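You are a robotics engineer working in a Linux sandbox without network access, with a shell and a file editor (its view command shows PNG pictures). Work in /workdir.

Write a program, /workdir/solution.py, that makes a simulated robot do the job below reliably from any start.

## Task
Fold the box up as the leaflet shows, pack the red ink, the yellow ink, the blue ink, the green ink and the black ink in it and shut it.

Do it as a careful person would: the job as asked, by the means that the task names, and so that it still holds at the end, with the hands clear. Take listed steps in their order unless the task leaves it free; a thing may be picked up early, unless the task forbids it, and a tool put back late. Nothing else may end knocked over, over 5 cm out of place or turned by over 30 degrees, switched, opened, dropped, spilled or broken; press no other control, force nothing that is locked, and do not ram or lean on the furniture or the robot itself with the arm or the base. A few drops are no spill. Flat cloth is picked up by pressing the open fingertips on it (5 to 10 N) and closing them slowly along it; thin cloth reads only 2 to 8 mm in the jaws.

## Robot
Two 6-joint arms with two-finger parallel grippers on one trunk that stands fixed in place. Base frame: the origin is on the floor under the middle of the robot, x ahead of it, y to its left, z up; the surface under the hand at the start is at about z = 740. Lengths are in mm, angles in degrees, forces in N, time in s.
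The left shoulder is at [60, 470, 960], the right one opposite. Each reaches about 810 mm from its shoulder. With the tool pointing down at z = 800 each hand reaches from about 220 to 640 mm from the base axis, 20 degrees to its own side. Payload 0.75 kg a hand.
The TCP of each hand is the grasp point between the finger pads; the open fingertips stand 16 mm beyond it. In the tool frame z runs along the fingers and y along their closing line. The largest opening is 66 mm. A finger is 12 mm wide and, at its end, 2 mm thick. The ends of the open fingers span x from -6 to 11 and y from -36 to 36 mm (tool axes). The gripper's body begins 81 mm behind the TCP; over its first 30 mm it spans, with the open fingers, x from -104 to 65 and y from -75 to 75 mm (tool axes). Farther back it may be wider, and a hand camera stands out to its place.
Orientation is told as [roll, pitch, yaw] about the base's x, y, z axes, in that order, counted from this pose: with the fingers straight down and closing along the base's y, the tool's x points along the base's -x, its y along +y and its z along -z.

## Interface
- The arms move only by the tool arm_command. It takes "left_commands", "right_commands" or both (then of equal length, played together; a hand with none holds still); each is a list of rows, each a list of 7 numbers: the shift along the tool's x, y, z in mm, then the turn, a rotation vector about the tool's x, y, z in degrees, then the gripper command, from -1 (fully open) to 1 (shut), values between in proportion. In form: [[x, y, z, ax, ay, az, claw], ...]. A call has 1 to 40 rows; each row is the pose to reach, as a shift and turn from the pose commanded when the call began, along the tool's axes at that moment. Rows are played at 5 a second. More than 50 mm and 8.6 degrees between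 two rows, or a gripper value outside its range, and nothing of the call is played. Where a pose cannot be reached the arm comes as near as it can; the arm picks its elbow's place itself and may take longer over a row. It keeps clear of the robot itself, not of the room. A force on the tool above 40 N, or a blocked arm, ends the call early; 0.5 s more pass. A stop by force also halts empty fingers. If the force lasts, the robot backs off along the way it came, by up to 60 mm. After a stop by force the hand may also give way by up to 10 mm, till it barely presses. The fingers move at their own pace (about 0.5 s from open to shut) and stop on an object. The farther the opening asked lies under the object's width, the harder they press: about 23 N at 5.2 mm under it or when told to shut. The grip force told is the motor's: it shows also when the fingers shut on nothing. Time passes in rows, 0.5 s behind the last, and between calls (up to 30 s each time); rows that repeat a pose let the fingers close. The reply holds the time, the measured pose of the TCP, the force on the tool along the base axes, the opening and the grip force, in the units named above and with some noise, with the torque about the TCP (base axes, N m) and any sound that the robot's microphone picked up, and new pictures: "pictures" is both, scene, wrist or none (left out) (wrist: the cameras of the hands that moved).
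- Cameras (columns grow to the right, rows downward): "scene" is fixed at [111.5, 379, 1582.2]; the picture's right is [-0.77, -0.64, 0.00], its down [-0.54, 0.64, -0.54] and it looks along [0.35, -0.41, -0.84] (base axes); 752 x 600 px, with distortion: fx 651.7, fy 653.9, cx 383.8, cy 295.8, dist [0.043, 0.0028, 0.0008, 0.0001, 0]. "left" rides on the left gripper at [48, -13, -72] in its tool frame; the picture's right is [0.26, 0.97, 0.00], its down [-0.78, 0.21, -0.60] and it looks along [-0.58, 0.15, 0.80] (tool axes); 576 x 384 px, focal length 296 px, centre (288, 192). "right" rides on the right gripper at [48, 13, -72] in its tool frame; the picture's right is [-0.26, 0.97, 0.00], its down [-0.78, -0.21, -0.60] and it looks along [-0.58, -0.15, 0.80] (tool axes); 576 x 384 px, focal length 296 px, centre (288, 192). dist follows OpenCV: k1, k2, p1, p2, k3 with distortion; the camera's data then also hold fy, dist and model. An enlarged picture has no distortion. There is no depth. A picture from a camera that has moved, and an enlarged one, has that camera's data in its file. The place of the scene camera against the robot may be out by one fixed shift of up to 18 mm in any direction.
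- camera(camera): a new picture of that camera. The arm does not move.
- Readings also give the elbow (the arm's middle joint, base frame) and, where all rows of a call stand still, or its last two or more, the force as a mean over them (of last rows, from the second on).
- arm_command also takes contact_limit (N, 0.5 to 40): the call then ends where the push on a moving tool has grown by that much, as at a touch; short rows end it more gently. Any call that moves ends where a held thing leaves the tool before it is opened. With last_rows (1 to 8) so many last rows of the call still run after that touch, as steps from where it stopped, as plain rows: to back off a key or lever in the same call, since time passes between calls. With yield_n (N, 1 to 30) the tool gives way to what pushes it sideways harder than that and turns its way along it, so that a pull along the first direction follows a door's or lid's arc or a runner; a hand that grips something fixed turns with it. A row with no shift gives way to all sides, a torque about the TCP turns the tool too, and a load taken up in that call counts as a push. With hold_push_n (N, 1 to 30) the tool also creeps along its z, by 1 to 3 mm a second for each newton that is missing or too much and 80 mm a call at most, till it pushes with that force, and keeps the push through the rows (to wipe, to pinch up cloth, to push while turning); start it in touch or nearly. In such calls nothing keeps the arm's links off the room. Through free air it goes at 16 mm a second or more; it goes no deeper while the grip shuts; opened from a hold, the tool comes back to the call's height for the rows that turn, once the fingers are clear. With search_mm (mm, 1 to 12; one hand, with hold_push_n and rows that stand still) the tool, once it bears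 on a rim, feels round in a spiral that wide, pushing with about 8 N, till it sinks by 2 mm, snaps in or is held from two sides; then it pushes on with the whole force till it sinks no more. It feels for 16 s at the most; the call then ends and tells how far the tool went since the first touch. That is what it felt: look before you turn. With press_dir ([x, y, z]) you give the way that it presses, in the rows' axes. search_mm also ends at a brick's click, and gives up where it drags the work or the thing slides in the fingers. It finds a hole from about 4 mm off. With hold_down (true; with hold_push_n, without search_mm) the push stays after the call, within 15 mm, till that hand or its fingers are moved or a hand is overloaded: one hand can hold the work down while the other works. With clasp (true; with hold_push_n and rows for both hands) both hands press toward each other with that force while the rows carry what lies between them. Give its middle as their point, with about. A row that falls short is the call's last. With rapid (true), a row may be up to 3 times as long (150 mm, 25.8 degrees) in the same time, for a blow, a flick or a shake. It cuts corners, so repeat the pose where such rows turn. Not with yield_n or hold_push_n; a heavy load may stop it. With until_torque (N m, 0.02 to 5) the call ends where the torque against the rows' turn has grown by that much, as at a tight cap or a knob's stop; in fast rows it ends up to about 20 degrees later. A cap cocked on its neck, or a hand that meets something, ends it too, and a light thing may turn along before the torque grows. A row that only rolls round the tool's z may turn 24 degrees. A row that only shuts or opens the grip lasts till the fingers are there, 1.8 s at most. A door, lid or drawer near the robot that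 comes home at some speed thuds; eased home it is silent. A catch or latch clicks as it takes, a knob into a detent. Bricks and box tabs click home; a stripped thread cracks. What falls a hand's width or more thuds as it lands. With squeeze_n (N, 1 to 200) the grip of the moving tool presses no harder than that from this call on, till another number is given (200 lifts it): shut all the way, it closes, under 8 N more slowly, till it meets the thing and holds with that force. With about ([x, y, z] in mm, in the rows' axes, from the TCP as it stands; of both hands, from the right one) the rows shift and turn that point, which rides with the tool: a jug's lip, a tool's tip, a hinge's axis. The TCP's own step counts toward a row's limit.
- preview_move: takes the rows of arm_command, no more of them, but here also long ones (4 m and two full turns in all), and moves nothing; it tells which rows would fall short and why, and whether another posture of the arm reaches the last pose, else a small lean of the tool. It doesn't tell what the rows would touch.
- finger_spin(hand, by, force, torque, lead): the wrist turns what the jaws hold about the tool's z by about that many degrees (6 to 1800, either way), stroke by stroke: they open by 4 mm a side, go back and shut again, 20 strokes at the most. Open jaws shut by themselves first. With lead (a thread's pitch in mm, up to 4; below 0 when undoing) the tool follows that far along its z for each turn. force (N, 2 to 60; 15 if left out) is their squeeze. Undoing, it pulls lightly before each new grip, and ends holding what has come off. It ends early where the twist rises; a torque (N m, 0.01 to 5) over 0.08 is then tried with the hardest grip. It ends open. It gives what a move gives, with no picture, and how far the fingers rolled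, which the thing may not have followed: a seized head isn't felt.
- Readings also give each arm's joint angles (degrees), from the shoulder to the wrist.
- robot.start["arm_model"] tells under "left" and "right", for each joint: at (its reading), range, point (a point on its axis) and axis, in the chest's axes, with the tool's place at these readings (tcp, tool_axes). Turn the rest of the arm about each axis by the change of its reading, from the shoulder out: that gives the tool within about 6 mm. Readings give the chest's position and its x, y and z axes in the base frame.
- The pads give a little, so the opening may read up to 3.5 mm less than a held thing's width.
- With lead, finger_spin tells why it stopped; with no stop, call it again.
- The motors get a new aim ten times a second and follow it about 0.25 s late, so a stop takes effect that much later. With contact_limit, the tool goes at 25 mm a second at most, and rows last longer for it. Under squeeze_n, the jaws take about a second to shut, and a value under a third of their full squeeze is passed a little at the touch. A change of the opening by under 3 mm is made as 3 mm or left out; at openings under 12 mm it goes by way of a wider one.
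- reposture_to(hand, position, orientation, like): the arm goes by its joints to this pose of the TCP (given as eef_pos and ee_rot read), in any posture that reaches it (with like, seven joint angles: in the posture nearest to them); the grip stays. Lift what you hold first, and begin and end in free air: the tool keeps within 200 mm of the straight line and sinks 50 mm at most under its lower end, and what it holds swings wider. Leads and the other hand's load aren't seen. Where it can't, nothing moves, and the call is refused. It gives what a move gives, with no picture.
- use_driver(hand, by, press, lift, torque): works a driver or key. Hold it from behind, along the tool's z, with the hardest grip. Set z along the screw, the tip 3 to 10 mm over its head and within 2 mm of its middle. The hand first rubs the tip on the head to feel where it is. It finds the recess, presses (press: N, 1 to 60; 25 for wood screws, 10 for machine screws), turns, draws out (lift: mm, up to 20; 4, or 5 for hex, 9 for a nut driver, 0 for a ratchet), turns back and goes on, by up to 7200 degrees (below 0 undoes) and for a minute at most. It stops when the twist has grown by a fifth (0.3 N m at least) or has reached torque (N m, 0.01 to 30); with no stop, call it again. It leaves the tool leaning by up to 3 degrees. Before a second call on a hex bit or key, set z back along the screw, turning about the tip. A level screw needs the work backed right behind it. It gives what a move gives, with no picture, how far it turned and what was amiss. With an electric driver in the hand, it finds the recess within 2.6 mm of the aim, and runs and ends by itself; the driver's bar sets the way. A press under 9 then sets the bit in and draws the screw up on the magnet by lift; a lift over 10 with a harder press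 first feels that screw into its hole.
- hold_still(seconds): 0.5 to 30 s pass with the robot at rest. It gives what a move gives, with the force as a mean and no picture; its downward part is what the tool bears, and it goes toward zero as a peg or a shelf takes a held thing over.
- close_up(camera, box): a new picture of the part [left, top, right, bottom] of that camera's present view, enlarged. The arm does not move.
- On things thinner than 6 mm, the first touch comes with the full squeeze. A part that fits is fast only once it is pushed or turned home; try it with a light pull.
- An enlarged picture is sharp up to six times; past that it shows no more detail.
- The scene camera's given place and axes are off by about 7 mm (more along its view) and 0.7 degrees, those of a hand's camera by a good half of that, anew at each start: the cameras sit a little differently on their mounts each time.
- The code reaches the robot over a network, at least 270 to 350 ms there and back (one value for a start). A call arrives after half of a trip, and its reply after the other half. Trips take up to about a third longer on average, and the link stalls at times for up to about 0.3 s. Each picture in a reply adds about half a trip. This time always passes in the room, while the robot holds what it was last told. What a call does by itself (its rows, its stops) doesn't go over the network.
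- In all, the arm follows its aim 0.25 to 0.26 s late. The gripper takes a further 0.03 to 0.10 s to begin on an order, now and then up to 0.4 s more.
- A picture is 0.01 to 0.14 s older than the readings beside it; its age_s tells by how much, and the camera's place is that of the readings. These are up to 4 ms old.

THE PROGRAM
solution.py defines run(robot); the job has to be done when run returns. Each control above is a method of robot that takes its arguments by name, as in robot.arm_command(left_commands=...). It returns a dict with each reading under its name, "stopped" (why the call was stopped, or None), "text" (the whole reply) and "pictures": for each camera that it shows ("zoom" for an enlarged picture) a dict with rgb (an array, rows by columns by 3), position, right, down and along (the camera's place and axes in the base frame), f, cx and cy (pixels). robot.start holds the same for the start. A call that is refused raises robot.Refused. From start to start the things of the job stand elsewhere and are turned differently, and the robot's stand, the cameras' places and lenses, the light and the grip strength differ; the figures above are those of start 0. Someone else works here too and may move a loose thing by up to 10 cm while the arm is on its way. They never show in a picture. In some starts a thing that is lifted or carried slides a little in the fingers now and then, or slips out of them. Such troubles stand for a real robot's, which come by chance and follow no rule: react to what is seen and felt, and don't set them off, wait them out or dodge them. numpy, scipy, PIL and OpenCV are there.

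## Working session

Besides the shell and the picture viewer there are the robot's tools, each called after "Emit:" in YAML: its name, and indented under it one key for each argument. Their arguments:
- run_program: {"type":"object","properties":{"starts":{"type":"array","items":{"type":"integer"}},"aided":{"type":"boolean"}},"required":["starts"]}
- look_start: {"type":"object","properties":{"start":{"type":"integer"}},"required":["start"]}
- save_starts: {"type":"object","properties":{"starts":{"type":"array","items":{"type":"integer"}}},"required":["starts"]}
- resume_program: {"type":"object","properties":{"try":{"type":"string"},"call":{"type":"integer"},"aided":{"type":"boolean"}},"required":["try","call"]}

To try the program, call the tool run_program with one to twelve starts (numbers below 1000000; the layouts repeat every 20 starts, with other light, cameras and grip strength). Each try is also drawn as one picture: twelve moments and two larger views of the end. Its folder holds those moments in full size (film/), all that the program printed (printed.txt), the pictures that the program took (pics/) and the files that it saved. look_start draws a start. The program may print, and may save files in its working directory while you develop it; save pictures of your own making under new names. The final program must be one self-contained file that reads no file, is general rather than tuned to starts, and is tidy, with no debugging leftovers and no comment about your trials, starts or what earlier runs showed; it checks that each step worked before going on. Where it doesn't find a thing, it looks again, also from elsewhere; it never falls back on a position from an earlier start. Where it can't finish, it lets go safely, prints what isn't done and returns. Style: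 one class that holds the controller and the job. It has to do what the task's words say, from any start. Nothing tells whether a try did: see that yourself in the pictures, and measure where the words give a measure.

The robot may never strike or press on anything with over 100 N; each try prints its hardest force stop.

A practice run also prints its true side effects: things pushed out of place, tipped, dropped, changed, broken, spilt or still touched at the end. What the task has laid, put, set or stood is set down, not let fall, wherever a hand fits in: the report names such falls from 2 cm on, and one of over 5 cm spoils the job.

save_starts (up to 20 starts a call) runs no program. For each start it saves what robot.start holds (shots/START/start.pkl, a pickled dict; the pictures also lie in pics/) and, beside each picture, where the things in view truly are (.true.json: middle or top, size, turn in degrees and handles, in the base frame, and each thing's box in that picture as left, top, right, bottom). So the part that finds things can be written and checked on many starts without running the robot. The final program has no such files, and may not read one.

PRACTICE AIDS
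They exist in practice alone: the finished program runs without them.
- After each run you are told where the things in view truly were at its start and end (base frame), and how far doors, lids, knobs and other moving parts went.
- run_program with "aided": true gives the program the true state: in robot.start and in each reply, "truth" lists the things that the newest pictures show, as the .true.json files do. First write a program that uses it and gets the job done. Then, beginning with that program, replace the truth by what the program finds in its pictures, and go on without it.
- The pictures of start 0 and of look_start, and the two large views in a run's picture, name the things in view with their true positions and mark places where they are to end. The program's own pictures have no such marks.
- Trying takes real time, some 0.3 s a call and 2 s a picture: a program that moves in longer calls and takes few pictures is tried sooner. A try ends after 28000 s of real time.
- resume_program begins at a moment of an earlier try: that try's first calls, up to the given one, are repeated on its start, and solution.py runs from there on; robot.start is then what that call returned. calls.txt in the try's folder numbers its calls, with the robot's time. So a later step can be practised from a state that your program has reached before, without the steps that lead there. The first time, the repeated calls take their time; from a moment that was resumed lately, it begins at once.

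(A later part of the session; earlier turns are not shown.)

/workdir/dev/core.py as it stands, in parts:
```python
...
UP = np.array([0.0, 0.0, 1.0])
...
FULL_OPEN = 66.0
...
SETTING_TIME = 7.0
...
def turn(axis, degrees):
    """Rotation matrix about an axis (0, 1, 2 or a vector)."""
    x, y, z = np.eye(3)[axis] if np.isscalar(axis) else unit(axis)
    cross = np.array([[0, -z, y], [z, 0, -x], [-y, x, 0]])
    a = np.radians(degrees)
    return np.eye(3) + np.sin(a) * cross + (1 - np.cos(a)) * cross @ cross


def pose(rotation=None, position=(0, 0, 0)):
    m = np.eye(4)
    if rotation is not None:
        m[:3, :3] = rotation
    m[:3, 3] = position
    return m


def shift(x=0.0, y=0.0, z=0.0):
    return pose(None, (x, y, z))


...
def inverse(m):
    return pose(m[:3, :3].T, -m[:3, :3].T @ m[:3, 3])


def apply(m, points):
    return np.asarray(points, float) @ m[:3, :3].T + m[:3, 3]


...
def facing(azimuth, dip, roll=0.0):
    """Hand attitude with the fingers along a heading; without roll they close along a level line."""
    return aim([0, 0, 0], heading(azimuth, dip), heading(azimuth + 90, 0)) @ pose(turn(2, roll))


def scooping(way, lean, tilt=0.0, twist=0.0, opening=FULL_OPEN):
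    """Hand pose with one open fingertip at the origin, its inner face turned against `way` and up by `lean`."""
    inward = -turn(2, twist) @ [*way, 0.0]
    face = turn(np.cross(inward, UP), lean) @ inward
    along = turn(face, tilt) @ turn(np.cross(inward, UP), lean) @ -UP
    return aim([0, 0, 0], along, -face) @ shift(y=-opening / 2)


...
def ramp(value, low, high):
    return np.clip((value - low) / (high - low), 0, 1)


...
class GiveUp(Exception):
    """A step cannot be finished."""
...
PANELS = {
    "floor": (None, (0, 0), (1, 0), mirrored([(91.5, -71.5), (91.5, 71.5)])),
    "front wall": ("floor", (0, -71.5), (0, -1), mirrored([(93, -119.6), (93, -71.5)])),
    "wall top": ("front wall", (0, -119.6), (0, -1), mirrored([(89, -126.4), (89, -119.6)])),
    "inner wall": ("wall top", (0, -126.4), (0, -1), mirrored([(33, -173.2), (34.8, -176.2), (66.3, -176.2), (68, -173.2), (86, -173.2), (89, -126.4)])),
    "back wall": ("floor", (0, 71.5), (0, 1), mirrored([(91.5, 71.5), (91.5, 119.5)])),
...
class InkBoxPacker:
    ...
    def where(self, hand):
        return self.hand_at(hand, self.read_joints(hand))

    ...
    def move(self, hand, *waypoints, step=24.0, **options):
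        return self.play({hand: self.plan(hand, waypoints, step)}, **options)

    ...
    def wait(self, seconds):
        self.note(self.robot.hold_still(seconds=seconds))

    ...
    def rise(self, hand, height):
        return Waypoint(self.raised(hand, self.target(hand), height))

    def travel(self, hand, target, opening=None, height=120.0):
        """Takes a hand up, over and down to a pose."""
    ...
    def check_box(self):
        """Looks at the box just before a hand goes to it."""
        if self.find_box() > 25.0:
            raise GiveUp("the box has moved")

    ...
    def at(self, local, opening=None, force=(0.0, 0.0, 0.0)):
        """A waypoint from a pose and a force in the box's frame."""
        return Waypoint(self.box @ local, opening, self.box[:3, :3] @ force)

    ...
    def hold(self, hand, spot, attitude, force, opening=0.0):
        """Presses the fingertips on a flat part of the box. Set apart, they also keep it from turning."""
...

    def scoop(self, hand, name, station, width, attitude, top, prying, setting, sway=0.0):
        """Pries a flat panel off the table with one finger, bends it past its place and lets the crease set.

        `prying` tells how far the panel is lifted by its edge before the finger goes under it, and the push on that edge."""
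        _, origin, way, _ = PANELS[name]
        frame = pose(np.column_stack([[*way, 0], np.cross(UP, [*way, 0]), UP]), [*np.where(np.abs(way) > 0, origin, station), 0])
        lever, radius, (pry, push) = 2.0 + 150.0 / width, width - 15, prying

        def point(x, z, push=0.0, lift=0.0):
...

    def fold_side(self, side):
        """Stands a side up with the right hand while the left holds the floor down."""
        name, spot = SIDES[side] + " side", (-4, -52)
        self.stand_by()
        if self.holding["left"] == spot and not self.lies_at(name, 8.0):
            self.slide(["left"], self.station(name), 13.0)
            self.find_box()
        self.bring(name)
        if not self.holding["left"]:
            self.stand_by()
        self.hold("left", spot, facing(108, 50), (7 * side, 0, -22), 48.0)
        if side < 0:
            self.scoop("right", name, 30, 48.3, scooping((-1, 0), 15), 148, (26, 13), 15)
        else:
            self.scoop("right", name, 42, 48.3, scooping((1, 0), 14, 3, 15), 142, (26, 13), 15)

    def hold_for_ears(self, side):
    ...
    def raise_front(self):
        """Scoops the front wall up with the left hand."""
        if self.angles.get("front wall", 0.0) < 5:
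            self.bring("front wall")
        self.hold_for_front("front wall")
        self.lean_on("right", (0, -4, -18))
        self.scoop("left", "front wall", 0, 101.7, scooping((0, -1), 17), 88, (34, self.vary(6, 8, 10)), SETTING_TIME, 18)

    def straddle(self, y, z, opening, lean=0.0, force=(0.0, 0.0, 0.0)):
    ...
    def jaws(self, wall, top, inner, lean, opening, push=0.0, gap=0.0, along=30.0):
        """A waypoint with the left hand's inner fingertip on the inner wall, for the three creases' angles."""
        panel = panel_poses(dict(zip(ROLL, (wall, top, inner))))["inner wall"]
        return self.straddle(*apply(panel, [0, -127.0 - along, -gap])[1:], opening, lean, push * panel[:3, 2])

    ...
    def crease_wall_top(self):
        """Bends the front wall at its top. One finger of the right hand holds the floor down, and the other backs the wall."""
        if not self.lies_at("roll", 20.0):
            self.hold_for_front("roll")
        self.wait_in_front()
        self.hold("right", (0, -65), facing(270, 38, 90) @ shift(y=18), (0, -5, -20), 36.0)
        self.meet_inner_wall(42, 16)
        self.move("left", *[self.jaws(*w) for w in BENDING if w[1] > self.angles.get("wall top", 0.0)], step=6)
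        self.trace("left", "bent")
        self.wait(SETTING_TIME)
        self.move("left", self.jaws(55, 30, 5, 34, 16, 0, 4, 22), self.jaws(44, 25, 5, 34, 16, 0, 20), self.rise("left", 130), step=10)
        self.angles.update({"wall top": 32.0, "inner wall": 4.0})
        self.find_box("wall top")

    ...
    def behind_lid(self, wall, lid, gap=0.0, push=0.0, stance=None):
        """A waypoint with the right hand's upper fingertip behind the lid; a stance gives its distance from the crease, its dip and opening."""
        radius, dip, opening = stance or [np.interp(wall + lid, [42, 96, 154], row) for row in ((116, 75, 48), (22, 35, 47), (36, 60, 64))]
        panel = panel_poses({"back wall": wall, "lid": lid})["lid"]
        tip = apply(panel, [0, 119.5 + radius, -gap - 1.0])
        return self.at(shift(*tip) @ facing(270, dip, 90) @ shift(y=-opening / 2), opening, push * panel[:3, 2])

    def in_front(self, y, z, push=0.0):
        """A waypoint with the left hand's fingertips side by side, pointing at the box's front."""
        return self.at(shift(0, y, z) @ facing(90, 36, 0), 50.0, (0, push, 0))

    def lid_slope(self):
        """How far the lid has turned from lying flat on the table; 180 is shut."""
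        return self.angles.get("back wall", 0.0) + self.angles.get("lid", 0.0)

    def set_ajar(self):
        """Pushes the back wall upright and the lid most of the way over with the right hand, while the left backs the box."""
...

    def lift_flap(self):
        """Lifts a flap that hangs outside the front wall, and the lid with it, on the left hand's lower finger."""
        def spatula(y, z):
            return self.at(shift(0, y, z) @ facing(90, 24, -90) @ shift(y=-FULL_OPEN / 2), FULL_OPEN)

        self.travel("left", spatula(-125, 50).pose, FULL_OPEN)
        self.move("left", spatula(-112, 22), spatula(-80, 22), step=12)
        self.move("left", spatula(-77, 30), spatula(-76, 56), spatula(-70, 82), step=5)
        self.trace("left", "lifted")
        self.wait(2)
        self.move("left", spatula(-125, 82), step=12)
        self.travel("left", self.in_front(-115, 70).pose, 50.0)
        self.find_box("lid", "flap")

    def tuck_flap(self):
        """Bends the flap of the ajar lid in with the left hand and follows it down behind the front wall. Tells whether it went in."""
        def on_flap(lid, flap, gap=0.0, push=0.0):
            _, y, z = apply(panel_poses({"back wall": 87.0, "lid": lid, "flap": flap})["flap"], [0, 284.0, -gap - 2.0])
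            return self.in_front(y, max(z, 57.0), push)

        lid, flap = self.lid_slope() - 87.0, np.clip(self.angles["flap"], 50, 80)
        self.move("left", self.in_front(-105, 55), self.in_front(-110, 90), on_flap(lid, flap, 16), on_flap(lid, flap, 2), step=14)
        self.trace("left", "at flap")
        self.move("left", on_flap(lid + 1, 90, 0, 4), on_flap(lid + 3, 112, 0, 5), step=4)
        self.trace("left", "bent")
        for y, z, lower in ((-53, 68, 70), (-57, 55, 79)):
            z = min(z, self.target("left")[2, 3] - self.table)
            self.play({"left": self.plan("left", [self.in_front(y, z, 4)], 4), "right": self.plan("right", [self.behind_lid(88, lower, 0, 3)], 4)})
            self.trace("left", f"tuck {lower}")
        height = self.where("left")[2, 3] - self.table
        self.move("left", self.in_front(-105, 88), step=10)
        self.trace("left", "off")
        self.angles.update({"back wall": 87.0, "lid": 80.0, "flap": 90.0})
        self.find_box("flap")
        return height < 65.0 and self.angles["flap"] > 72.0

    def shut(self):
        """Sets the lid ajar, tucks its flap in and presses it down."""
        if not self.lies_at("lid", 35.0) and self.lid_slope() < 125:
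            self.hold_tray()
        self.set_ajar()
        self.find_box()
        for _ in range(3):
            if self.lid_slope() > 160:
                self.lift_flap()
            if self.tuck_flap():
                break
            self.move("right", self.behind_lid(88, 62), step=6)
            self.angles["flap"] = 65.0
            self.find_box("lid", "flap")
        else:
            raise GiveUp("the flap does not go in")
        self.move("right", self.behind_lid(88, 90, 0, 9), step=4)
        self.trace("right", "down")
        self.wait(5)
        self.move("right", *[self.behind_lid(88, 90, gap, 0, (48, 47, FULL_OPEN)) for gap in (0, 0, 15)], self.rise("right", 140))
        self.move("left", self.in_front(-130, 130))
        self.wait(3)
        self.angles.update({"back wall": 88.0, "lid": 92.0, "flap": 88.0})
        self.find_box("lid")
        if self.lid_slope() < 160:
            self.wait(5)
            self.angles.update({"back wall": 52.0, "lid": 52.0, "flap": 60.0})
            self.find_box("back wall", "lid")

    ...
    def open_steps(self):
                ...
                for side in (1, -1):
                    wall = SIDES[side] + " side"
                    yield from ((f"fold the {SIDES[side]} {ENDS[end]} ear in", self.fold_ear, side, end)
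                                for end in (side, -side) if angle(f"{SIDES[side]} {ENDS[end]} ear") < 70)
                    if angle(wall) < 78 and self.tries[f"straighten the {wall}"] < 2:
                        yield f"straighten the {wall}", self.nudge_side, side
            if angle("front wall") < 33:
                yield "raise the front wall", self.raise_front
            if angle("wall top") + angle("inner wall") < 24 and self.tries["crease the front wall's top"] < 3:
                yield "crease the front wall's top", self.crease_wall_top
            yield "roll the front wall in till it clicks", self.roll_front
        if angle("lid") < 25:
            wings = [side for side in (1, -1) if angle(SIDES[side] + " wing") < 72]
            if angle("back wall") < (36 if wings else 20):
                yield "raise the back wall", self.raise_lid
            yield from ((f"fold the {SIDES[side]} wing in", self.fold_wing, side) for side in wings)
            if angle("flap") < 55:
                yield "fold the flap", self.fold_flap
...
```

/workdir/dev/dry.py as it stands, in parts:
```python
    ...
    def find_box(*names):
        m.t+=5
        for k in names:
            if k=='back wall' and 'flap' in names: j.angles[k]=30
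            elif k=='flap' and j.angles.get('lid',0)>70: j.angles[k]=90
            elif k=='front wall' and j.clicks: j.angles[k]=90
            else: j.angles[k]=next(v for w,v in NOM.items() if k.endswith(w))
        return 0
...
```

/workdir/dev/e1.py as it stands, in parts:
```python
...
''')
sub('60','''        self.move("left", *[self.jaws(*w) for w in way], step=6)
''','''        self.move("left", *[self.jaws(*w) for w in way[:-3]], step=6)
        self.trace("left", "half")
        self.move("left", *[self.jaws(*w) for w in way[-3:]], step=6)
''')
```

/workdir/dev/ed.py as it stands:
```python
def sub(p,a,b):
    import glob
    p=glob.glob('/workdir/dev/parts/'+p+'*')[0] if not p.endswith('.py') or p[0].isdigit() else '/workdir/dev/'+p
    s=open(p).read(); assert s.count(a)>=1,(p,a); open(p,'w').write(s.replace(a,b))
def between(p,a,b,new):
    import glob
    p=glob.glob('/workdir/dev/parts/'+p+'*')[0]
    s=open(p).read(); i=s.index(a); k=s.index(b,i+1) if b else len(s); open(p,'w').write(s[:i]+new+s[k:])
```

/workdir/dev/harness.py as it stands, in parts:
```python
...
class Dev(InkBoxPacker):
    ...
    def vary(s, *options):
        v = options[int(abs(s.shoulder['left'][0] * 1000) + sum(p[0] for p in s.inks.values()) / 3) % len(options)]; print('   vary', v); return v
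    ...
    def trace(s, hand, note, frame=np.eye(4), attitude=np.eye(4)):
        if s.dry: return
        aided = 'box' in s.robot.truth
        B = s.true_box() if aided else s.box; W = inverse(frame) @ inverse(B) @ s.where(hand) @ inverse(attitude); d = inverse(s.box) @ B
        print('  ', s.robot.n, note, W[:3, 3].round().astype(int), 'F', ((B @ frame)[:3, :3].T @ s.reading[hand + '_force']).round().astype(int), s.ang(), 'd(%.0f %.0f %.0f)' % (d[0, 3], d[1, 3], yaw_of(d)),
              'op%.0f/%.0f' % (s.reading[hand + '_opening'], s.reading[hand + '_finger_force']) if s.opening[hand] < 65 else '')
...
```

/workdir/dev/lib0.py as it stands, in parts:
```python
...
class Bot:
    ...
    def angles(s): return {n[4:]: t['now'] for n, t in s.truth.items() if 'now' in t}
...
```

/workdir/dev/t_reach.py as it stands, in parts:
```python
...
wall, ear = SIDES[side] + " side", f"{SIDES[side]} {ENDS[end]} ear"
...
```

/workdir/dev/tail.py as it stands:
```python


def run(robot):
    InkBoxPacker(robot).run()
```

```bash
cd /workdir/dev; cp -r parts parts_v6; cat > e3.py <<'E'
from ed import *
between('60','    def scoop(','    def fold_side(','''    def scoop(self, hand, name, station, width, attitude, top, setting, pry=(48.3, 26.0), sway=0.0):
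        """Pries a flat panel off the table with one finger, bends it past its place and lets the crease set.

        `pry` tells how much of the panel is lifted by its edge, and by what angle, before the finger goes under it.
        The finger leans out by `sway` more as it rises."""
        _, origin, way, _ = PANELS[name]
        frame = pose(np.column_stack([[*way, 0], np.cross(UP, [*way, 0]), UP]), [*np.where(np.abs(way) > 0, origin, station), 0])
        lever, radius, clear, (strip, lifted) = 2.0 + 150.0 / width, 0.69 * width, width - 15, pry

        def point(x, z, push=0.0, lift=0.0, lean=0.0):
            return self.at(pose(turn(frame[:3, 1], lean), apply(frame, [x, 0, z])) @ attitude, FULL_OPEN, frame[:3, :3] @ [-push, 0, lift])

        def arc(distance, angle, inward=0.0, onward=0.0, centre=0.0, lean=0.0):
            c, s = np.cos(np.radians(angle)), np.sin(np.radians(angle))
            return point(centre + distance * c, low + distance * s, inward * c + onward * s, onward * c - inward * s, lean)

        self.travel(hand, point(width + 14, 50).pose, FULL_OPEN)
        self.check_box()
        self.move(hand, point(width + 9, 8), point(width + 9, 0, lift=-2), step=9)
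        low = (inverse(self.box) @ self.where(hand) @ inverse(attitude))[2, 3]
        self.trace(hand, "down", frame, attitude)
        if self.angles.get(name, 0.0) < 12:
            self.move(hand, point(width + 9, low, 2, -3), point(width - 1, low, 4, -3), point(width - 1, low, 13, -3), step=3)
            self.trace(hand, "in", frame, attitude)
            self.move(hand, *[arc(strip - 1, a, 13, min(5.1, 0.5 * a), width - strip) for a in np.linspace(0, lifted, int(lifted / 2.2))], step=6)
            self.trace(hand, "pried", frame, attitude)
            self.wait(1.5)
            self.move(hand, arc(strip, lifted - 2, centre=width - strip), arc(strip + 10, lifted - 6, centre=width - strip),
                      point(width + 8, 8), point(width + 8, low + 1), step=9)
            self.trace(hand, "popped", frame, attitude)
        self.move(hand, point(width - 4, low + 1, 1), point(width - 5, low + 1, 4), step=5)
        self.trace(hand, "under", frame, attitude)
        self.move(hand, *[arc(np.interp(a, [0, 50], [width - 6, radius]), a, np.interp(a, [30, 70, 105, 130], [5, 0, 0, 4]),
                              lever * np.interp(a, [70, 130], [1, 1.6]), lean=sway * ramp(a, 5, 28)) for a in np.linspace(7, top, int(top / 7))], step=12)
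        self.trace(hand, "top", frame, attitude)
        self.wait(setting)
        self.move(hand, *[arc(radius, a, lean=sway) for a in np.linspace(top, 90, 5)],
                  point(0.8 * clear, clear + 4, lean=sway), point(0.9 * clear, clear + 37, lean=sway), step=14)
        self.move(hand, self.rise(hand, 130))

''')
sub('60','''scooping((-1, 0), 15), 148, (26, 13), 15)''','''scooping((-1, 0), 15), 148, 15)''')
sub('60','''scooping((1, 0), 14, 3, 15), 142, (26, 13), 15)
''','''scooping((1, 0), 14, 3, 15), 142, 15)
        self.find_box(name)
''')
sub('60','''        self.scoop("left", "front wall", 0, 101.7, scooping((0, -1), 17), 88, (34, self.vary(6, 8, 10)), SETTING_TIME, 18)
''','''        self.scoop("left", "front wall", 0, 101.7, scooping((0, -1), 17), 86, SETTING_TIME, (52.0, 40.0), 22.0)
        self.angles.update({"wall top": 9.0, "inner wall": 5.0})
        self.find_box("front wall")
''')
sub('60','''self.hold("right", (0, -65), facing(270, 38, 90) @ shift(y=18), (0, -5, -20), 36.0)''','''self.hold("right", (0, -58), facing(270, 45, 90) @ shift(y=21.5), (0, -4, -18), 43.0)''')
sub('60','''        self.move("left", *[self.jaws(*w) for w in way[:-3]], step=6)
        self.trace("left", "half")
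        self.move("left", *[self.jaws(*w) for w in way[-3:]], step=6)
''','''        self.move("left", *[self.jaws(*w) for w in way], step=6)
''')
sub('90','''            if angle("wall top") + angle("inner wall") < 24 and self.tries["crease the front wall's top"] < 3:
''','''            if self.tries["crease the front wall's top"] < (3 if angle("wall top") + angle("inner wall") < 24 else 1):
''')
between('75','    def lift_flap(','    def tuck_flap(','')
sub('75',' behind the front wall. Tells whether it went in."""',' behind the front wall."""')
sub('75','''        height = self.where("left")[2, 3] - self.table
        self.move("left", self.in_front(-105, 88), step=10)
        self.trace("left", "off")
        self.angles.update({"back wall": 87.0, "lid": 80.0, "flap": 90.0})
        self.find_box("flap")
        return height < 65.0 and self.angles["flap"] > 72.0
''','''        height = self.where("left")[2, 3] - self.table
        self.move("left", self.in_front(-105, 88), step=10)
        self.trace("left", "off")
        if height > 65.0:
            raise GiveUp("the flap does not go in")
''')
between('75','''        self.set_ajar()
        self.find_box()
''','''        self.move("right", self.behind_lid(88, 90, 0, 9), step=4)''','''        tucked = self.lid_slope() > 160
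        self.set_ajar()
        if not tucked:
            self.find_box()
            self.tuck_flap()
''')
E
cat ed.py; python e3.py && python build.py dev && sed -n '/def tuck_flap/,$p' parts/75*; cat dall; sed -n 1,200p dry.py
```

```text
def sub(p,a,b):
    import glob
    p=glob.glob('/workdir/dev/parts/'+p+'*')[0] if not p.endswith('.py') or p[0].isdigit() else '/workdir/dev/'+p
    s=open(p).read(); assert s.count(a)>=1,(p,a); open(p,'w').write(s.replace(a,b))
def between(p,a,b,new):
    import glob
    p=glob.glob('/workdir/dev/parts/'+p+'*')[0]
    s=open(p).read(); i=s.index(a); k=s.index(b,i+1) if b else len(s); open(p,'w').write(s[:i]+new+s[k:])
    def tuck_flap(self):
        """Bends the flap of the ajar lid in with the left hand and follows it down behind the front wall."""
        def on_flap(lid, flap, gap=0.0, push=0.0):
            _, y, z = apply(panel_poses({"back wall": 87.0, "lid": lid, "flap": flap})["flap"], [0, 284.0, -gap - 2.0])
            return self.in_front(y, max(z, 57.0), push)

        lid, flap = self.lid_slope() - 87.0, np.clip(self.angles["flap"], 50, 80)
        self.move("left", self.in_front(-105, 55), self.in_front(-110, 90), on_flap(lid, flap, 16), on_flap(lid, flap, 2), step=14)
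        self.trace("left", "at flap")
        self.move("left", on_flap(lid + 1, 90, 0, 4), on_flap(lid + 3, 112, 0, 5), step=4)
        self.trace("left", "bent")
        for y, z, lower in ((-53, 68, 70), (-57, 55, 79)):
            z = min(z, self.target("left")[2, 3] - self.table)
            self.play({"left": self.plan("left", [self.in_front(y, z, 4)], 4), "right": self.plan("right", [self.behind_lid(88, lower, 0, 3)], 4)})
            self.trace("left", f"tuck {lower}")
        height = self.where("left")[2, 3] - self.table
        self.move("left", self.in_front(-105, 88), step=10)
        self.trace("left", "off")
        if height > 65.0:
            raise GiveUp("the flap does not go in")

    def shut(self):
        """Sets the lid ajar, tucks its flap in and presses it down."""
        if not self.lies_at("lid", 35.0) and self.lid_slope() < 125:
            self.hold_tray()
        tucked = self.lid_slope() > 160
        self.set_ajar()
        if not tucked:
            self.find_box()
            self.tuck_flap()
        self.move("right", self.behind_lid(88, 90, 0, 9), step=4)
        self.trace("right", "down")
        self.wait(5)
        self.move("right", *[self.behind_lid(88, 90, gap, 0, (48, 47, FULL_OPEN)) for gap in (0, 0, 15)], self.rise("right", 140))
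        self.move("left", self.in_front(-130, 130))
        self.wait(3)
        self.angles.update({"back wall": 88.0, "lid": 92.0, "flap": 88.0})
        self.find_box("lid")
        if self.lid_slope() < 160:
            self.wait(5)
            self.angles.update({"back wall": 52.0, "lid": 52.0, "flap": 60.0})
            self.find_box("back wall", "lid")
cd /workdir/dev; (python dry.py "range(0,20,2)" > /tmp/d1 2>&1 &  python dry.py "range(1,20,2)" > /tmp/d2 2>&1; wait); cat /tmp/d1 /tmp/d2 | grep -v "side up hands=1[789][^ ]*$\|front ear in hands=1[67][^ ]*$\|rlow=20[^ ]*$" | cut -c1-330
import sys; sys.path.insert(0,'/workdir/dev')
import shots, geom
from geom import cloud, body, forearm, Mock
from core import *
ns={'__name__':'sol','RESUME':None}; exec(open('/workdir/dev/core.py').read()+open('/workdir/dev/harness.py').read(),ns); Dev=ns['Dev']
NOM={'wall top':32,'side':82,'ear':84,'front wall':46,'back wall':44,'wing':85,'flap':70,'lid':93}
LEAF=[(630,96),(606,40),(614,0),(610,0),(590,44),(638,0),(586,88),(648,16),(636,46),(634,-6),(636,116),(580,52),(598,24),(566,-70),(622,-12),(566,-105),(624,36),(630,-102),(632,18),(592,65)]
def dry(n,verbose=False,until=None):
    st,T=shots.shot(n); m=Mock(None,st); spy=ns['Spy'](m); j=Dev(spy); m.j=j; j.dry=True; worst={}; at={}; out=[]
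    ns['print']=(lambda *a,**k: out.append(' '.join(map(str,a))))
    j.box=pose(turn(2,T['box']['yaw']),[*T['box']['centre'][:2],740])
    inks={c:np.array([*T[c+' ink']['centre'][:2],740.]) for c in INKS if c+' ink' in T}
    for k,c in enumerate(INKS): inks.setdefault(c,np.array([250.+60*k,max(p[1] for p in inks.values())+0,740]))
    j.inks=inks; X,Y=TABLE_MAP[...,0],TABLE_MAP[...,1]; j.bare=((X>250)&(X<600)&(Y<max(105,max(p[1] for p in inks.values())+30))).astype(np.uint8)
    j.leaflet=LEAF[n]
    def find_box(*names):
        m.t+=5
        for k in names:
            if k=='back wall' and 'flap' in names: j.angles[k]=30
            elif k=='flap' and j.angles.get('lid',0)>70: j.angles[k]=90
            elif k=='front wall' and j.clicks: j.angles[k]=90
            else: j.angles[k]=next(v for w,v in NOM.items() if k.endswith(w))
        return 0
    j.find_box=find_box; j.look_at_pot=lambda hand,c,grip:(j.travel(hand, j.raised(hand, grip @ shift(z=-75), 75), FULL_OPEN, 80),0)[1]; j.has_pot=lambda h:True
    rep=m.reply
    def reply():
        r=rep()
        if j.holding['left']=='wall': r['left_opening']=9; r['text']='heard: click, click' if not j.set_creases else ''
        return r
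    m.reply=reply
    def view_blank(hand,*a):
        j.hand_view=lambda h:{}; j.fit_camera=lambda *a:(0,0,0); Dev.view_blank(j,hand,*a)
    play=Dev.play; cache={}
    def chk(plans,**k):
        N=max(map(len,plans.values())); prev=dict(j.goal); free=sys._getframe(1).f_code.co_name=='swing'
        key=(j.box.tobytes(),str(j.angles),str(j.inks))
        if key not in cache:
            saved=j.inks; j.inks={}; cache.clear(); cache[key]=j.obstacles(); j.inks=saved
        for i in range(0,N):
            C={};w={}
            for h in HANDS:
                q,o=plans[h][min(i,len(plans[h])-1)][:2] if h in plans else (j.goal[h],j.opening[h])
                M=j.hand_at(h,q); C[h]=apply(M,cloud(h,o)); F=forearm(j,h,q)
                if h in plans:
                    a=geom.env_clear(C[h],LEAF[n][0]); b=geom.env_clear(F,LEAF[n][0])
                    w[h[0]+'plat']=min(a[0],b[0]-40)+10; w[h[0]+'leaf']=min(geom.env_clear(np.vstack([C[h][C[h][:,1]<LEAF[n][1]+10],[[0,0,900]]]),LEAF[n][0])[1],b[1]-40)+15; B=apply(M,body(h,o)); w[h[0]+'low']=B[:,2].min()-740+5
                    z=C[h][(C[h][:,1]>25)]; 
                    pots=[p for c,p in j.inks.items() if c not in spy.tag and c not in j.packed]
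                    if pots: w[h[0]+'pots']=12+min(np.linalg.norm(np.maximum(np.c_[np.linalg.norm(C[h][:,:2]-p[:2],axis=1)-21,C[h][:,2]-761],0),axis=1).min() for p in pots)
                    w[h[0]+'q5']=abs(q[4])+8; w[h[0]+'dq']=35-abs(q-prev[h]).max(); prev[h]=q
                    if free: w[h[0]+'free']=cache[key].query(C[h],distance_upper_bound=40)[0].min()+5
            w['hands']=cKDTree(C['left']).query(C['right'],distance_upper_bound=50)[0].min()
            W=worst.setdefault(spy.tag,{})
            for k_,v in w.items():
                if v<W.get(k_,1e9): W[k_]=v; hh='left' if k_[0]=='l' else 'right' if k_[0]=='r' else list(plans)[0]; at[spy.tag,k_]=apply(inverse(j.box),j.hand_at(hh,prev[hh])[:3,3]).round().astype(int).tolist()
        return play(j,plans,**k)
    j.play=chk; ns['STOP']=until; j.take_stock=lambda: (_ for _ in ()).throw(KeyboardInterrupt)
    try:
        spy.tag='cal'
        for h in HANDS: j.park(h)
        for h in HANDS:
            for l in BLANK_LOOKOUTS: view_blank(h,*l)
            j.park(h)
        spy.tag='survey'
        for hand,x,y,az in INK_LOOKOUTS: j.park(OTHER[hand]); j.travel(hand,pose(None,[x,y,970.])@facing(az,65),FULL_OPEN)
        j.carry_on()
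        if 'x' in sys.argv:
            spy.tag='again'; j.angles.update({'back wall':52,'lid':51,'flap':64}); j.park('left'); j.park('right'); j.set_ajar(); print([j.goal[h].round() for h in HANDS])
            spy.tag='lift'; j.lift_flap(); print(j.goal['left'].round())
            spy.tag='stock'
            for hand, y in (("left", -170), ("right", 200)): j.park(hand); j.travel(hand, j.within_reach(hand, j.box @ shift(0, y, 245) @ facing(90 * np.sign(-y), 80)), FULL_OPEN)
    except KeyboardInterrupt: pass
    except Exception:
        import traceback; print(spy.tag,traceback.format_exc()[-600:])
    print('#',n,'time',round(m.t),[l for l in out if 'Trying' in l],[l.split('carry')[1][:70] for l in out if 'carry' in l and float(l.split()[4])<4])
    if verbose: print('\n'.join(out))
    for t,w in worst.items():
        s=' '.join(f'{k}={v:.0f}'+str(at[t,k]).replace(' ','') for k,v in w.items() if v<20)
        if s: print('   ',t,s)
if __name__=='__main__':
    for n in eval(sys.argv[1]): dry(n,'v' in sys.argv[2:],next((a[2:] for a in sys.argv[2:] if a.startswith('u=')),None))
```

```bash
cd /workdir/dev; python - <<'E'
from ed import *
sub('60','min(5.1, 0.5 * a)','min(5.0, 0.5 * a)')
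sub('60','''        self.angles.update({"wall top": 9.0, "inner wall": 5.0})
''','''        self.angles.update({name: max(self.angles.get(name, 0.0), bend) for name, bend in (("wall top", 9.0), ("inner wall", 5.0))})
''')
E
python build.py dev; time (python dry.py [4,17] 2>&1 | cut -c1-330)
```

```text
# 4 time 1208 [] [' black left 0.0 [390.  72. 747.] [366.  -81.1 750. ] [ 0.2 -0.3 -0.9]']
    fold the near front ear in hands=16[56,-92,23]
    raise the back wall rlow=20[0,261,13]
# 17 time 1255 [] [' black left -0.3 [568.   2. 747.] [366.  -81.1 750. ] [ 0.4 -0.3 -0.9]']
    cal rdq=13[83,63,106]
    fold the near front ear in hands=16[56,-92,23]
    raise the back wall rlow=20[0,261,13]
real	0m31.507s
user	0m30.730s
sys	0m0.181s
```

```bash
cd /workdir/dev; python build.py dev
```

```text
(no output)
```

Emit:
run_program:
  starts: [60,62,66,68,71,72,74,78,77,67,63,75]
  aided: true

```text
start 60: the program ran to its end; ended at 1890 s after 996 calls; force stops 4, the hardest at 41 N; side effects: none; picture: runs/056_start60/film.png
truly, at the start (base frame, mm): box middle [421.0, -100.0, 741.0], turned 155.0 degrees; red ink middle [296.0, 247.0, 750.0], turned -162.0 degrees; box inside top [421.0, -102.0, 743.0], turned 155.0 degrees; yellow ink middle [378.0, 156.0, 750.0], turned 130.0 degrees; blue ink middle [463.0, 159.0, 750.0], turned -46.0 degrees; green ink middle [456.0, 235.0, 750.0], turned 123.0 degrees; black ink middle [619.0, 200.0, 750.0], turned -156.0 degrees; box right side middle [317.0, -50.0, 741.0], turned to 0.0 degrees (shut 90.0, open 0.0); box right front ear middle [359.0, 37.0, 741.0], turned to -0.0 degrees (shut 90.0, open 0.0); box front wall middle [463.0, -14.0, 741.0], turned to -0.0 degrees (shut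 90.0, open 0.0); box right back ear middle [276.0, -137.0, 741.0], turned to 0.0 degrees (shut 90.0, open 0.0); box wall top middle [474.0, 11.0, 741.0], turned to -0.0 degrees (shut 90.0, open 0.0); box back wall middle [380.0, -187.0, 741.0], turned to -0.0 degrees (shut 90.0, open 0.0); box inner wall middle [486.0, 35.0, 741.0], turned to -0.0 degrees (shut 90.0, open 0.0); box left side middle [526.0, -150.0, 741.0], turned to 0.0 degrees (shut 90.0, open 0.0); box right lid wing middle [245.0, -226.0, 741.0], turned to 0.0 degrees (shut 90.0, open 0.0)
truly, at the end (base frame, mm): box middle [377.0, -70.0, 741.0], turned -179.0 degrees; box inside top [377.0, -72.0, 743.0], turned -179.0 degrees; box back wall middle [379.0, -142.0, 766.0], turned to 87.5 degrees (shut 90.0, open 0.0); box right back ear middle [314.0, -140.0, 766.0], turned to 89.4 degrees (shut 90.0, open 0.0); box left back ear middle [443.0, -137.0, 766.0], turned to 89.4 degrees (shut 90.0, open 0.0); box lid middle [377.0, -77.0, 787.0], turned to 94.5 degrees (shut 90.0, open 0.0); box right lid wing middle [289.0, -77.0, 769.0], turned to 87.8 degrees (shut 90.0, open 0.0); box right side middle [285.0, -72.0, 766.0], turned to 89.6 degrees (shut 90.0, open 0.0)
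truly, parts that move: box right side turns from 90 (shut) to 0 (open) degrees: 0 at the start, 0 to 138.4 on the way, 89.6 at the end; box right front ear turns from 90 (shut) to 0 (open) degrees: -0 at the start, -8.1 to 141.9 on the way, 89.6 at the end; box front wall turns from 90 (shut) to 0 (open) degrees: -0 at the start, -0.5 to 90.5 on the way, 89.5 at the end; box right back ear turns from 90 (shut) to 0 (open) degrees: 0 at the start, -8.1 to 141.5 on the way, 89.4 at the end; box wall top turns from 90 (shut) to 0 (open) degrees: -0 at the start, -0.7 to 91.3 on the way, 79.3 at the end; box back wall turns from 90 (shut) to 0 (open) degrees: -0 at the start, -0.7 to 90.5 on the way, 87.5 at the end; box inner wall turns from 90 (shut) to 0 (open) degrees: -0 at the start, -0.9 to 108.9 on the way, 99.7 at the end; box left side turns from 90 (shut) to 0 (open) degrees: 0 at the start, 0 to 137.1 on the way, 89.6 at the end
863 inks blue[459 154]e2
   865 took [ -96 -233    7] F [-2  1  6]  d(-1 3 0) op41/33
   876 inks red[ 326 -106]e0 blue[326 -52]e1
   879 see q0.90 (369 -79 181)  e(0 -1 -0)  | 
   879 packed blue 1.5020717028958441
== 879 t1678 pack the green ink
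   879 carry green left -0.3 [453.2 230.  747. ] [410.7 -52.2 750. ] [ 0.3 -0.2 -0.9]
   884 inks green[453 230]e3 black[617 193]e5
   886 took [ -89 -309    7] F [ 5 -5  6]  d(-0 1 0) op40/33
   ! 888 ['stopped in row 4 (left hand): the held thing left the tool; the commanded pose is now the measured one']
Trying to pack the green ink: stopped in row 4 (left hand): the held thing left the tool; the commanded pose is now the measured one
== 888 t1696 find the box again
   904 see q0.92 (368 -78 181) bw:28 lid:0 flap:72 nbe:82 nW:86 fbe:82 fW:88 e(1 -2 -0)  | 
   906 inks red[ 325 -104]e2 yellow[ 410 -105]e1 blue[325 -50]e2 black[615 193]e3
== 906 t1722 pack the green ink
   906 carry green left -0.3 [453.1 229.9 747. ] [410.2 -51.7 750. ] [ 0.3 -0.2 -0.9]
   911 inks green[451 212]e3 black[617 192]e5
   911 carry green left -0.3 [450.9 211.8 747. ] [410.2 -51.7 750. ] [ 0.3 -0.2 -0.9]
   916 inks green[451 212]e3 black[617 192]e5
   918 took [ -87 -291    6] F [ 4 -3  4]  d(-1 2 0) op40/33
   929 inks red[ 326 -104]e1 yellow[ 412 -106]e1 green[410 -56]e1
   932 see q0.94 (370 -76 181)  e(0 -2 -0)  | 
   932 packed green 6.7260555709871435
== 932 t1770 pack the black ink
   932 carry black left 0.1 [617.4 192.4 747. ] [368.9 -77.  750. ] [ 0.3 -0.2 -0.9]
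   937 inks black[616 192]e4
   939 took [-249 -267    4] F [ 9 -4  4]  d(-0 2 0) op41/32
   950 inks yellow[ 414 -105]e2 blue[327 -49]e1 green[411 -55]e2 black[370 -76]e1
   953 see q0.96 (369 -76 181)  e(1 -2 -0)  | 
   953 packed black 2.1319806841537097
== 953 t1805 shut the lid
   962 see q0.94 (369 -75 181)  e(0 -3 -0)  | 
   965 up [ 0 83 99] F [7 5 3] bw=89 lid=6 fbe=90 d(-0 3 0) op60/0
   966 ajar [ 0 51 52] F [5 4 6] nbe=90 lid=62 d(-0 2 0) op63/1
   970 see q0.93 (371 -76 181)  e(-1 -2 -0)  | 
   971 at flap [ -2 -74  94] F [ 6 -8  2]  d(1 2 0) op50/0
   972 bent [ -2 -54  75] F [  6 -11   4] flap=116 d(1 2 0) op50/0
   973 tuck 70 [ -2 -55  68] F [ 0 -4  4] lid=70 d(1 2 0) op50/0
   974 tuck 79 [  0 -58  55] F [-2 -1  3] lid=79 d(-0 2 0) op50/0
   975 off [   0 -105   86] F [-6  7 -6] bw=86 flap=92 lid=82 d(-0 1 0) op50/0
   976 down [ 1 49 30] F [4 2 9] flap=86 lid=94 d(-0 1 0) op63/2
   984 see q0.90 (370 -73 181) lid:97 e(1 -2 -0)  | 
END t1890 996

start 62: the program ran to its end; ended at 1393 s after 701 calls; force stops 0; side effects: none; picture: runs/056_start62/film.png
truly, at the start (base frame, mm): box middle [392.0, -171.0, 741.0], turned 162.0 degrees; red ink middle [358.0, 139.0, 750.0], turned 42.0 degrees; box inside top [391.0, -173.0, 743.0], turned 162.0 degrees; yellow ink middle [516.0, 154.0, 750.0], turned -8.0 degrees; blue ink middle [479.0, 48.0, 750.0], turned -102.0 degrees; green ink middle [444.0, 155.0, 750.0], turned -45.0 degrees; black ink middle [304.0, 40.0, 750.0], turned 70.0 degrees; box right side middle [282.0, -135.0, 741.0], turned to 0.0 degrees (shut 90.0, open 0.0); box right back ear middle [252.0, -225.0, 741.0], turned to 0.0 degrees (shut 90.0, open 0.0); box right front ear middle [313.0,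 -42.0, 741.0], turned to -0.0 degrees (shut 90.0, open 0.0); box back wall middle [362.0, -262.0, 741.0], turned to -0.0 degrees (shut 90.0, open 0.0); box front wall middle [422.0, -80.0, 741.0], turned to -0.0 degrees (shut 90.0, open 0.0); box wall top middle [431.0, -54.0, 741.0], turned to -0.0 degrees (shut 90.0, open 0.0); box inner wall middle [439.0, -29.0, 741.0], turned to -0.0 degrees (shut 90.0, open 0.0); box left side middle [502.0, -208.0, 741.0], turned to 0.0 degrees (shut 90.0, open 0.0); box right lid wing middle [232.0, -317.0, 741.0], turned to 0.0 degrees (shut 90.0, open 0.0)
truly, at the end (base frame, mm): box middle [370.0, -79.0, 741.0], turned -179.0 degrees; box back wall middle [371.0, -152.0, 766.0], turned to 87.5 degrees (shut 90.0, open 0.0); box right back ear middle [306.0, -148.0, 766.0], turned to 89.5 degrees (shut 90.0, open 0.0); box lid middle [370.0, -86.0, 787.0], turned to 94.6 degrees (shut 90.0, open 0.0); box right lid wing middle [282.0, -85.0, 769.0], turned to 87.8 degrees (shut 90.0, open 0.0); box right side middle [278.0, -80.0, 766.0], turned to 89.6 degrees (shut 90.0, open 0.0); box left lid wing middle [458.0, -83.0, 769.0], turned to 87.8 degrees (shut 90.0, open 0.0); box left side middle [462.0, -78.0, 766.0], turned to 89.6 degrees (shut 90.0, open 0.0)
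truly, parts that move: box right side turns from 90 (shut) to 0 (open) degrees: 0 at the start, 0 to 135 on the way, 89.6 at the end; box right back ear turns from 90 (shut) to 0 (open) degrees: 0 at the start, -1.4 to 142.6 on the way, 89.5 at the end; box right front ear turns from 90 (shut) to 0 (open) degrees: -0 at the start, -1.4 to 142.2 on the way, 89.6 at the end; box back wall turns from 90 (shut) to 0 (open) degrees: -0 at the start, -0.8 to 90.5 on the way, 87.5 at the end; box front wall turns from 90 (shut) to 0 (open) degrees: -0 at the start, -0.1 to 90.5 on the way, 89.5 at the end; box wall top turns from 90 (shut) to 0 (open) degrees: -0 at the start, -0.3 to 93.5 on the way, 80 at the end; box inner wall turns from 90 (shut) to 0 (open) degrees: -0 at the start, -0 to 108.4 on the way, 99.1 at the end; box left side turns from 90 (shut) to 0 (open) degrees: 0 at the start, 0 to 138.5 on the way, 89.6 at the end
y red left 8.2 [353.2 139.9 746.9] [ 325.4 -109.4  749.9] [ 0.3 -0.2 -0.9]
   558 inks red[353 140]e2 yellow[511 155]e2 blue[474  49]e3 green[439 156]e2
   560 took [  15 -222    6] F [1 1 2]  d(-0 -1 -0) op41/21
   571 inks red[ 322 -110]e0
   574 see q0.83 (367 -80 180)  e(0 1 0)  | 
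   574 packed red 2.826658437283005
== 574 t1167 pack the yellow ink
   574 carry yellow left 7.8 [510.7 154.9 746.9] [ 408.9 -108.1  749.9] [ 0.5 -0.1 -0.9]
   579 inks yellow[512 155]e2 blue[474  50]e2
   581 took [-145 -234    7] F [ 4 -3  4]  d(-0 -1 -0) op41/21
   592 inks yellow[ 409 -110]e2
   595 see q0.95 (367 -81 180)  e(-0 2 0)  | 
   595 packed yellow 1.3813329513130386
== 595 t1204 pack the blue ink
   595 carry blue left 8.8 [474.4  49.8 746.9] [324.9 -55.1 749.9] [ 0.1 -0.1 -1. ]
   600 inks blue[475  49]e2
   602 took [-107 -130    6] F [ 11 -12   4]  d(0 -2 -0) op41/21
   613 inks red[ 322 -111]e1 blue[325 -56]e0
   616 see q0.90 (366 -80 180)  e(1 1 0)  | 
   616 packed blue 2.7263204466745616
== 616 t1238 pack the green ink
   616 carry green left 0.9 [439.2 155.7 746.9] [408.4 -53.4 749.9] [ 0.3 -0.2 -0.9]
   621 inks green[439 156]e2
   623 took [ -73 -236    8] F [0 0 7]  d(-1 -1 -0) op41/22
   634 inks yellow[ 407 -110]e1 blue[325 -56]e1 green[407 -55]e1
   637 see q0.94 (367 -81 181)  e(0 2 1)  | 
   637 packed green 1.2474702902053985
== 637 t1272 pack the black ink
   637 carry black left 0.8 [281.2 136.1 746.9] [367.5 -82.  749.9] [ 0.  -0.3 -0.9]
   642 inks red[ 321 -110]e1 yellow[ 407 -110]e1 black[280 136]e2
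   644 took [  86 -216    8] F [0 0 5]  d(-0 -2 -1) op41/22
   655 inks red[ 322 -111]e1 yellow[ 408 -110]e1 green[414 -52]e0 black[368 -83]e0
   658 see q0.96 (366 -81 181)  e(0 2 1)  | 
   658 packed black 1.1535675597496389
== 658 t1307 shut the lid
   667 see q0.94 (366 -80 181)  e(0 1 1)  | 
   670 up [-2 86 99] F [6 5 3] bw=89 lid=7 d(-0 1 -1) op60/0
   671 ajar [ 1 53 53] F [5 3 7] lid=62 fbe=90 d(-0 1 0) op64/2
   675 see q0.96 (367 -82 181)  e(0 1 -0)  | nbe=90
   676 at flap [  0 -71  92] F [ 6 -8  5]  d(-0 -1 0) op50/0
   677 bent [ -1 -54  74] F [  5 -11   4] flap=116 lid=65 d(-0 0 0) op50/0
   678 tuck 70 [ -1 -54  68] F [ 4 -4  4] lid=69 d(-0 0 0) op50/0
   679 tuck 79 [  1 -58  54] F [ 3 -4  3] lid=81 d(-0 0 0) op50/0
   680 off [   0 -104   88] F [-6  8 -6] flap=92 d(-0 -1 0) op50/0
   681 down [ 0 50 29] F [5 3 9] flap=86 lid=93 d(-0 -1 0) op64/2
   689 see q0.92 (367 -81 181) lid:93 e(-0 2 -0) fbe-11 | nW=88
END t1393 701

start 66: the program ran to its end; ended at 1326 s after 670 calls; force stops 0; side effects: none; picture: runs/056_start66/film.png
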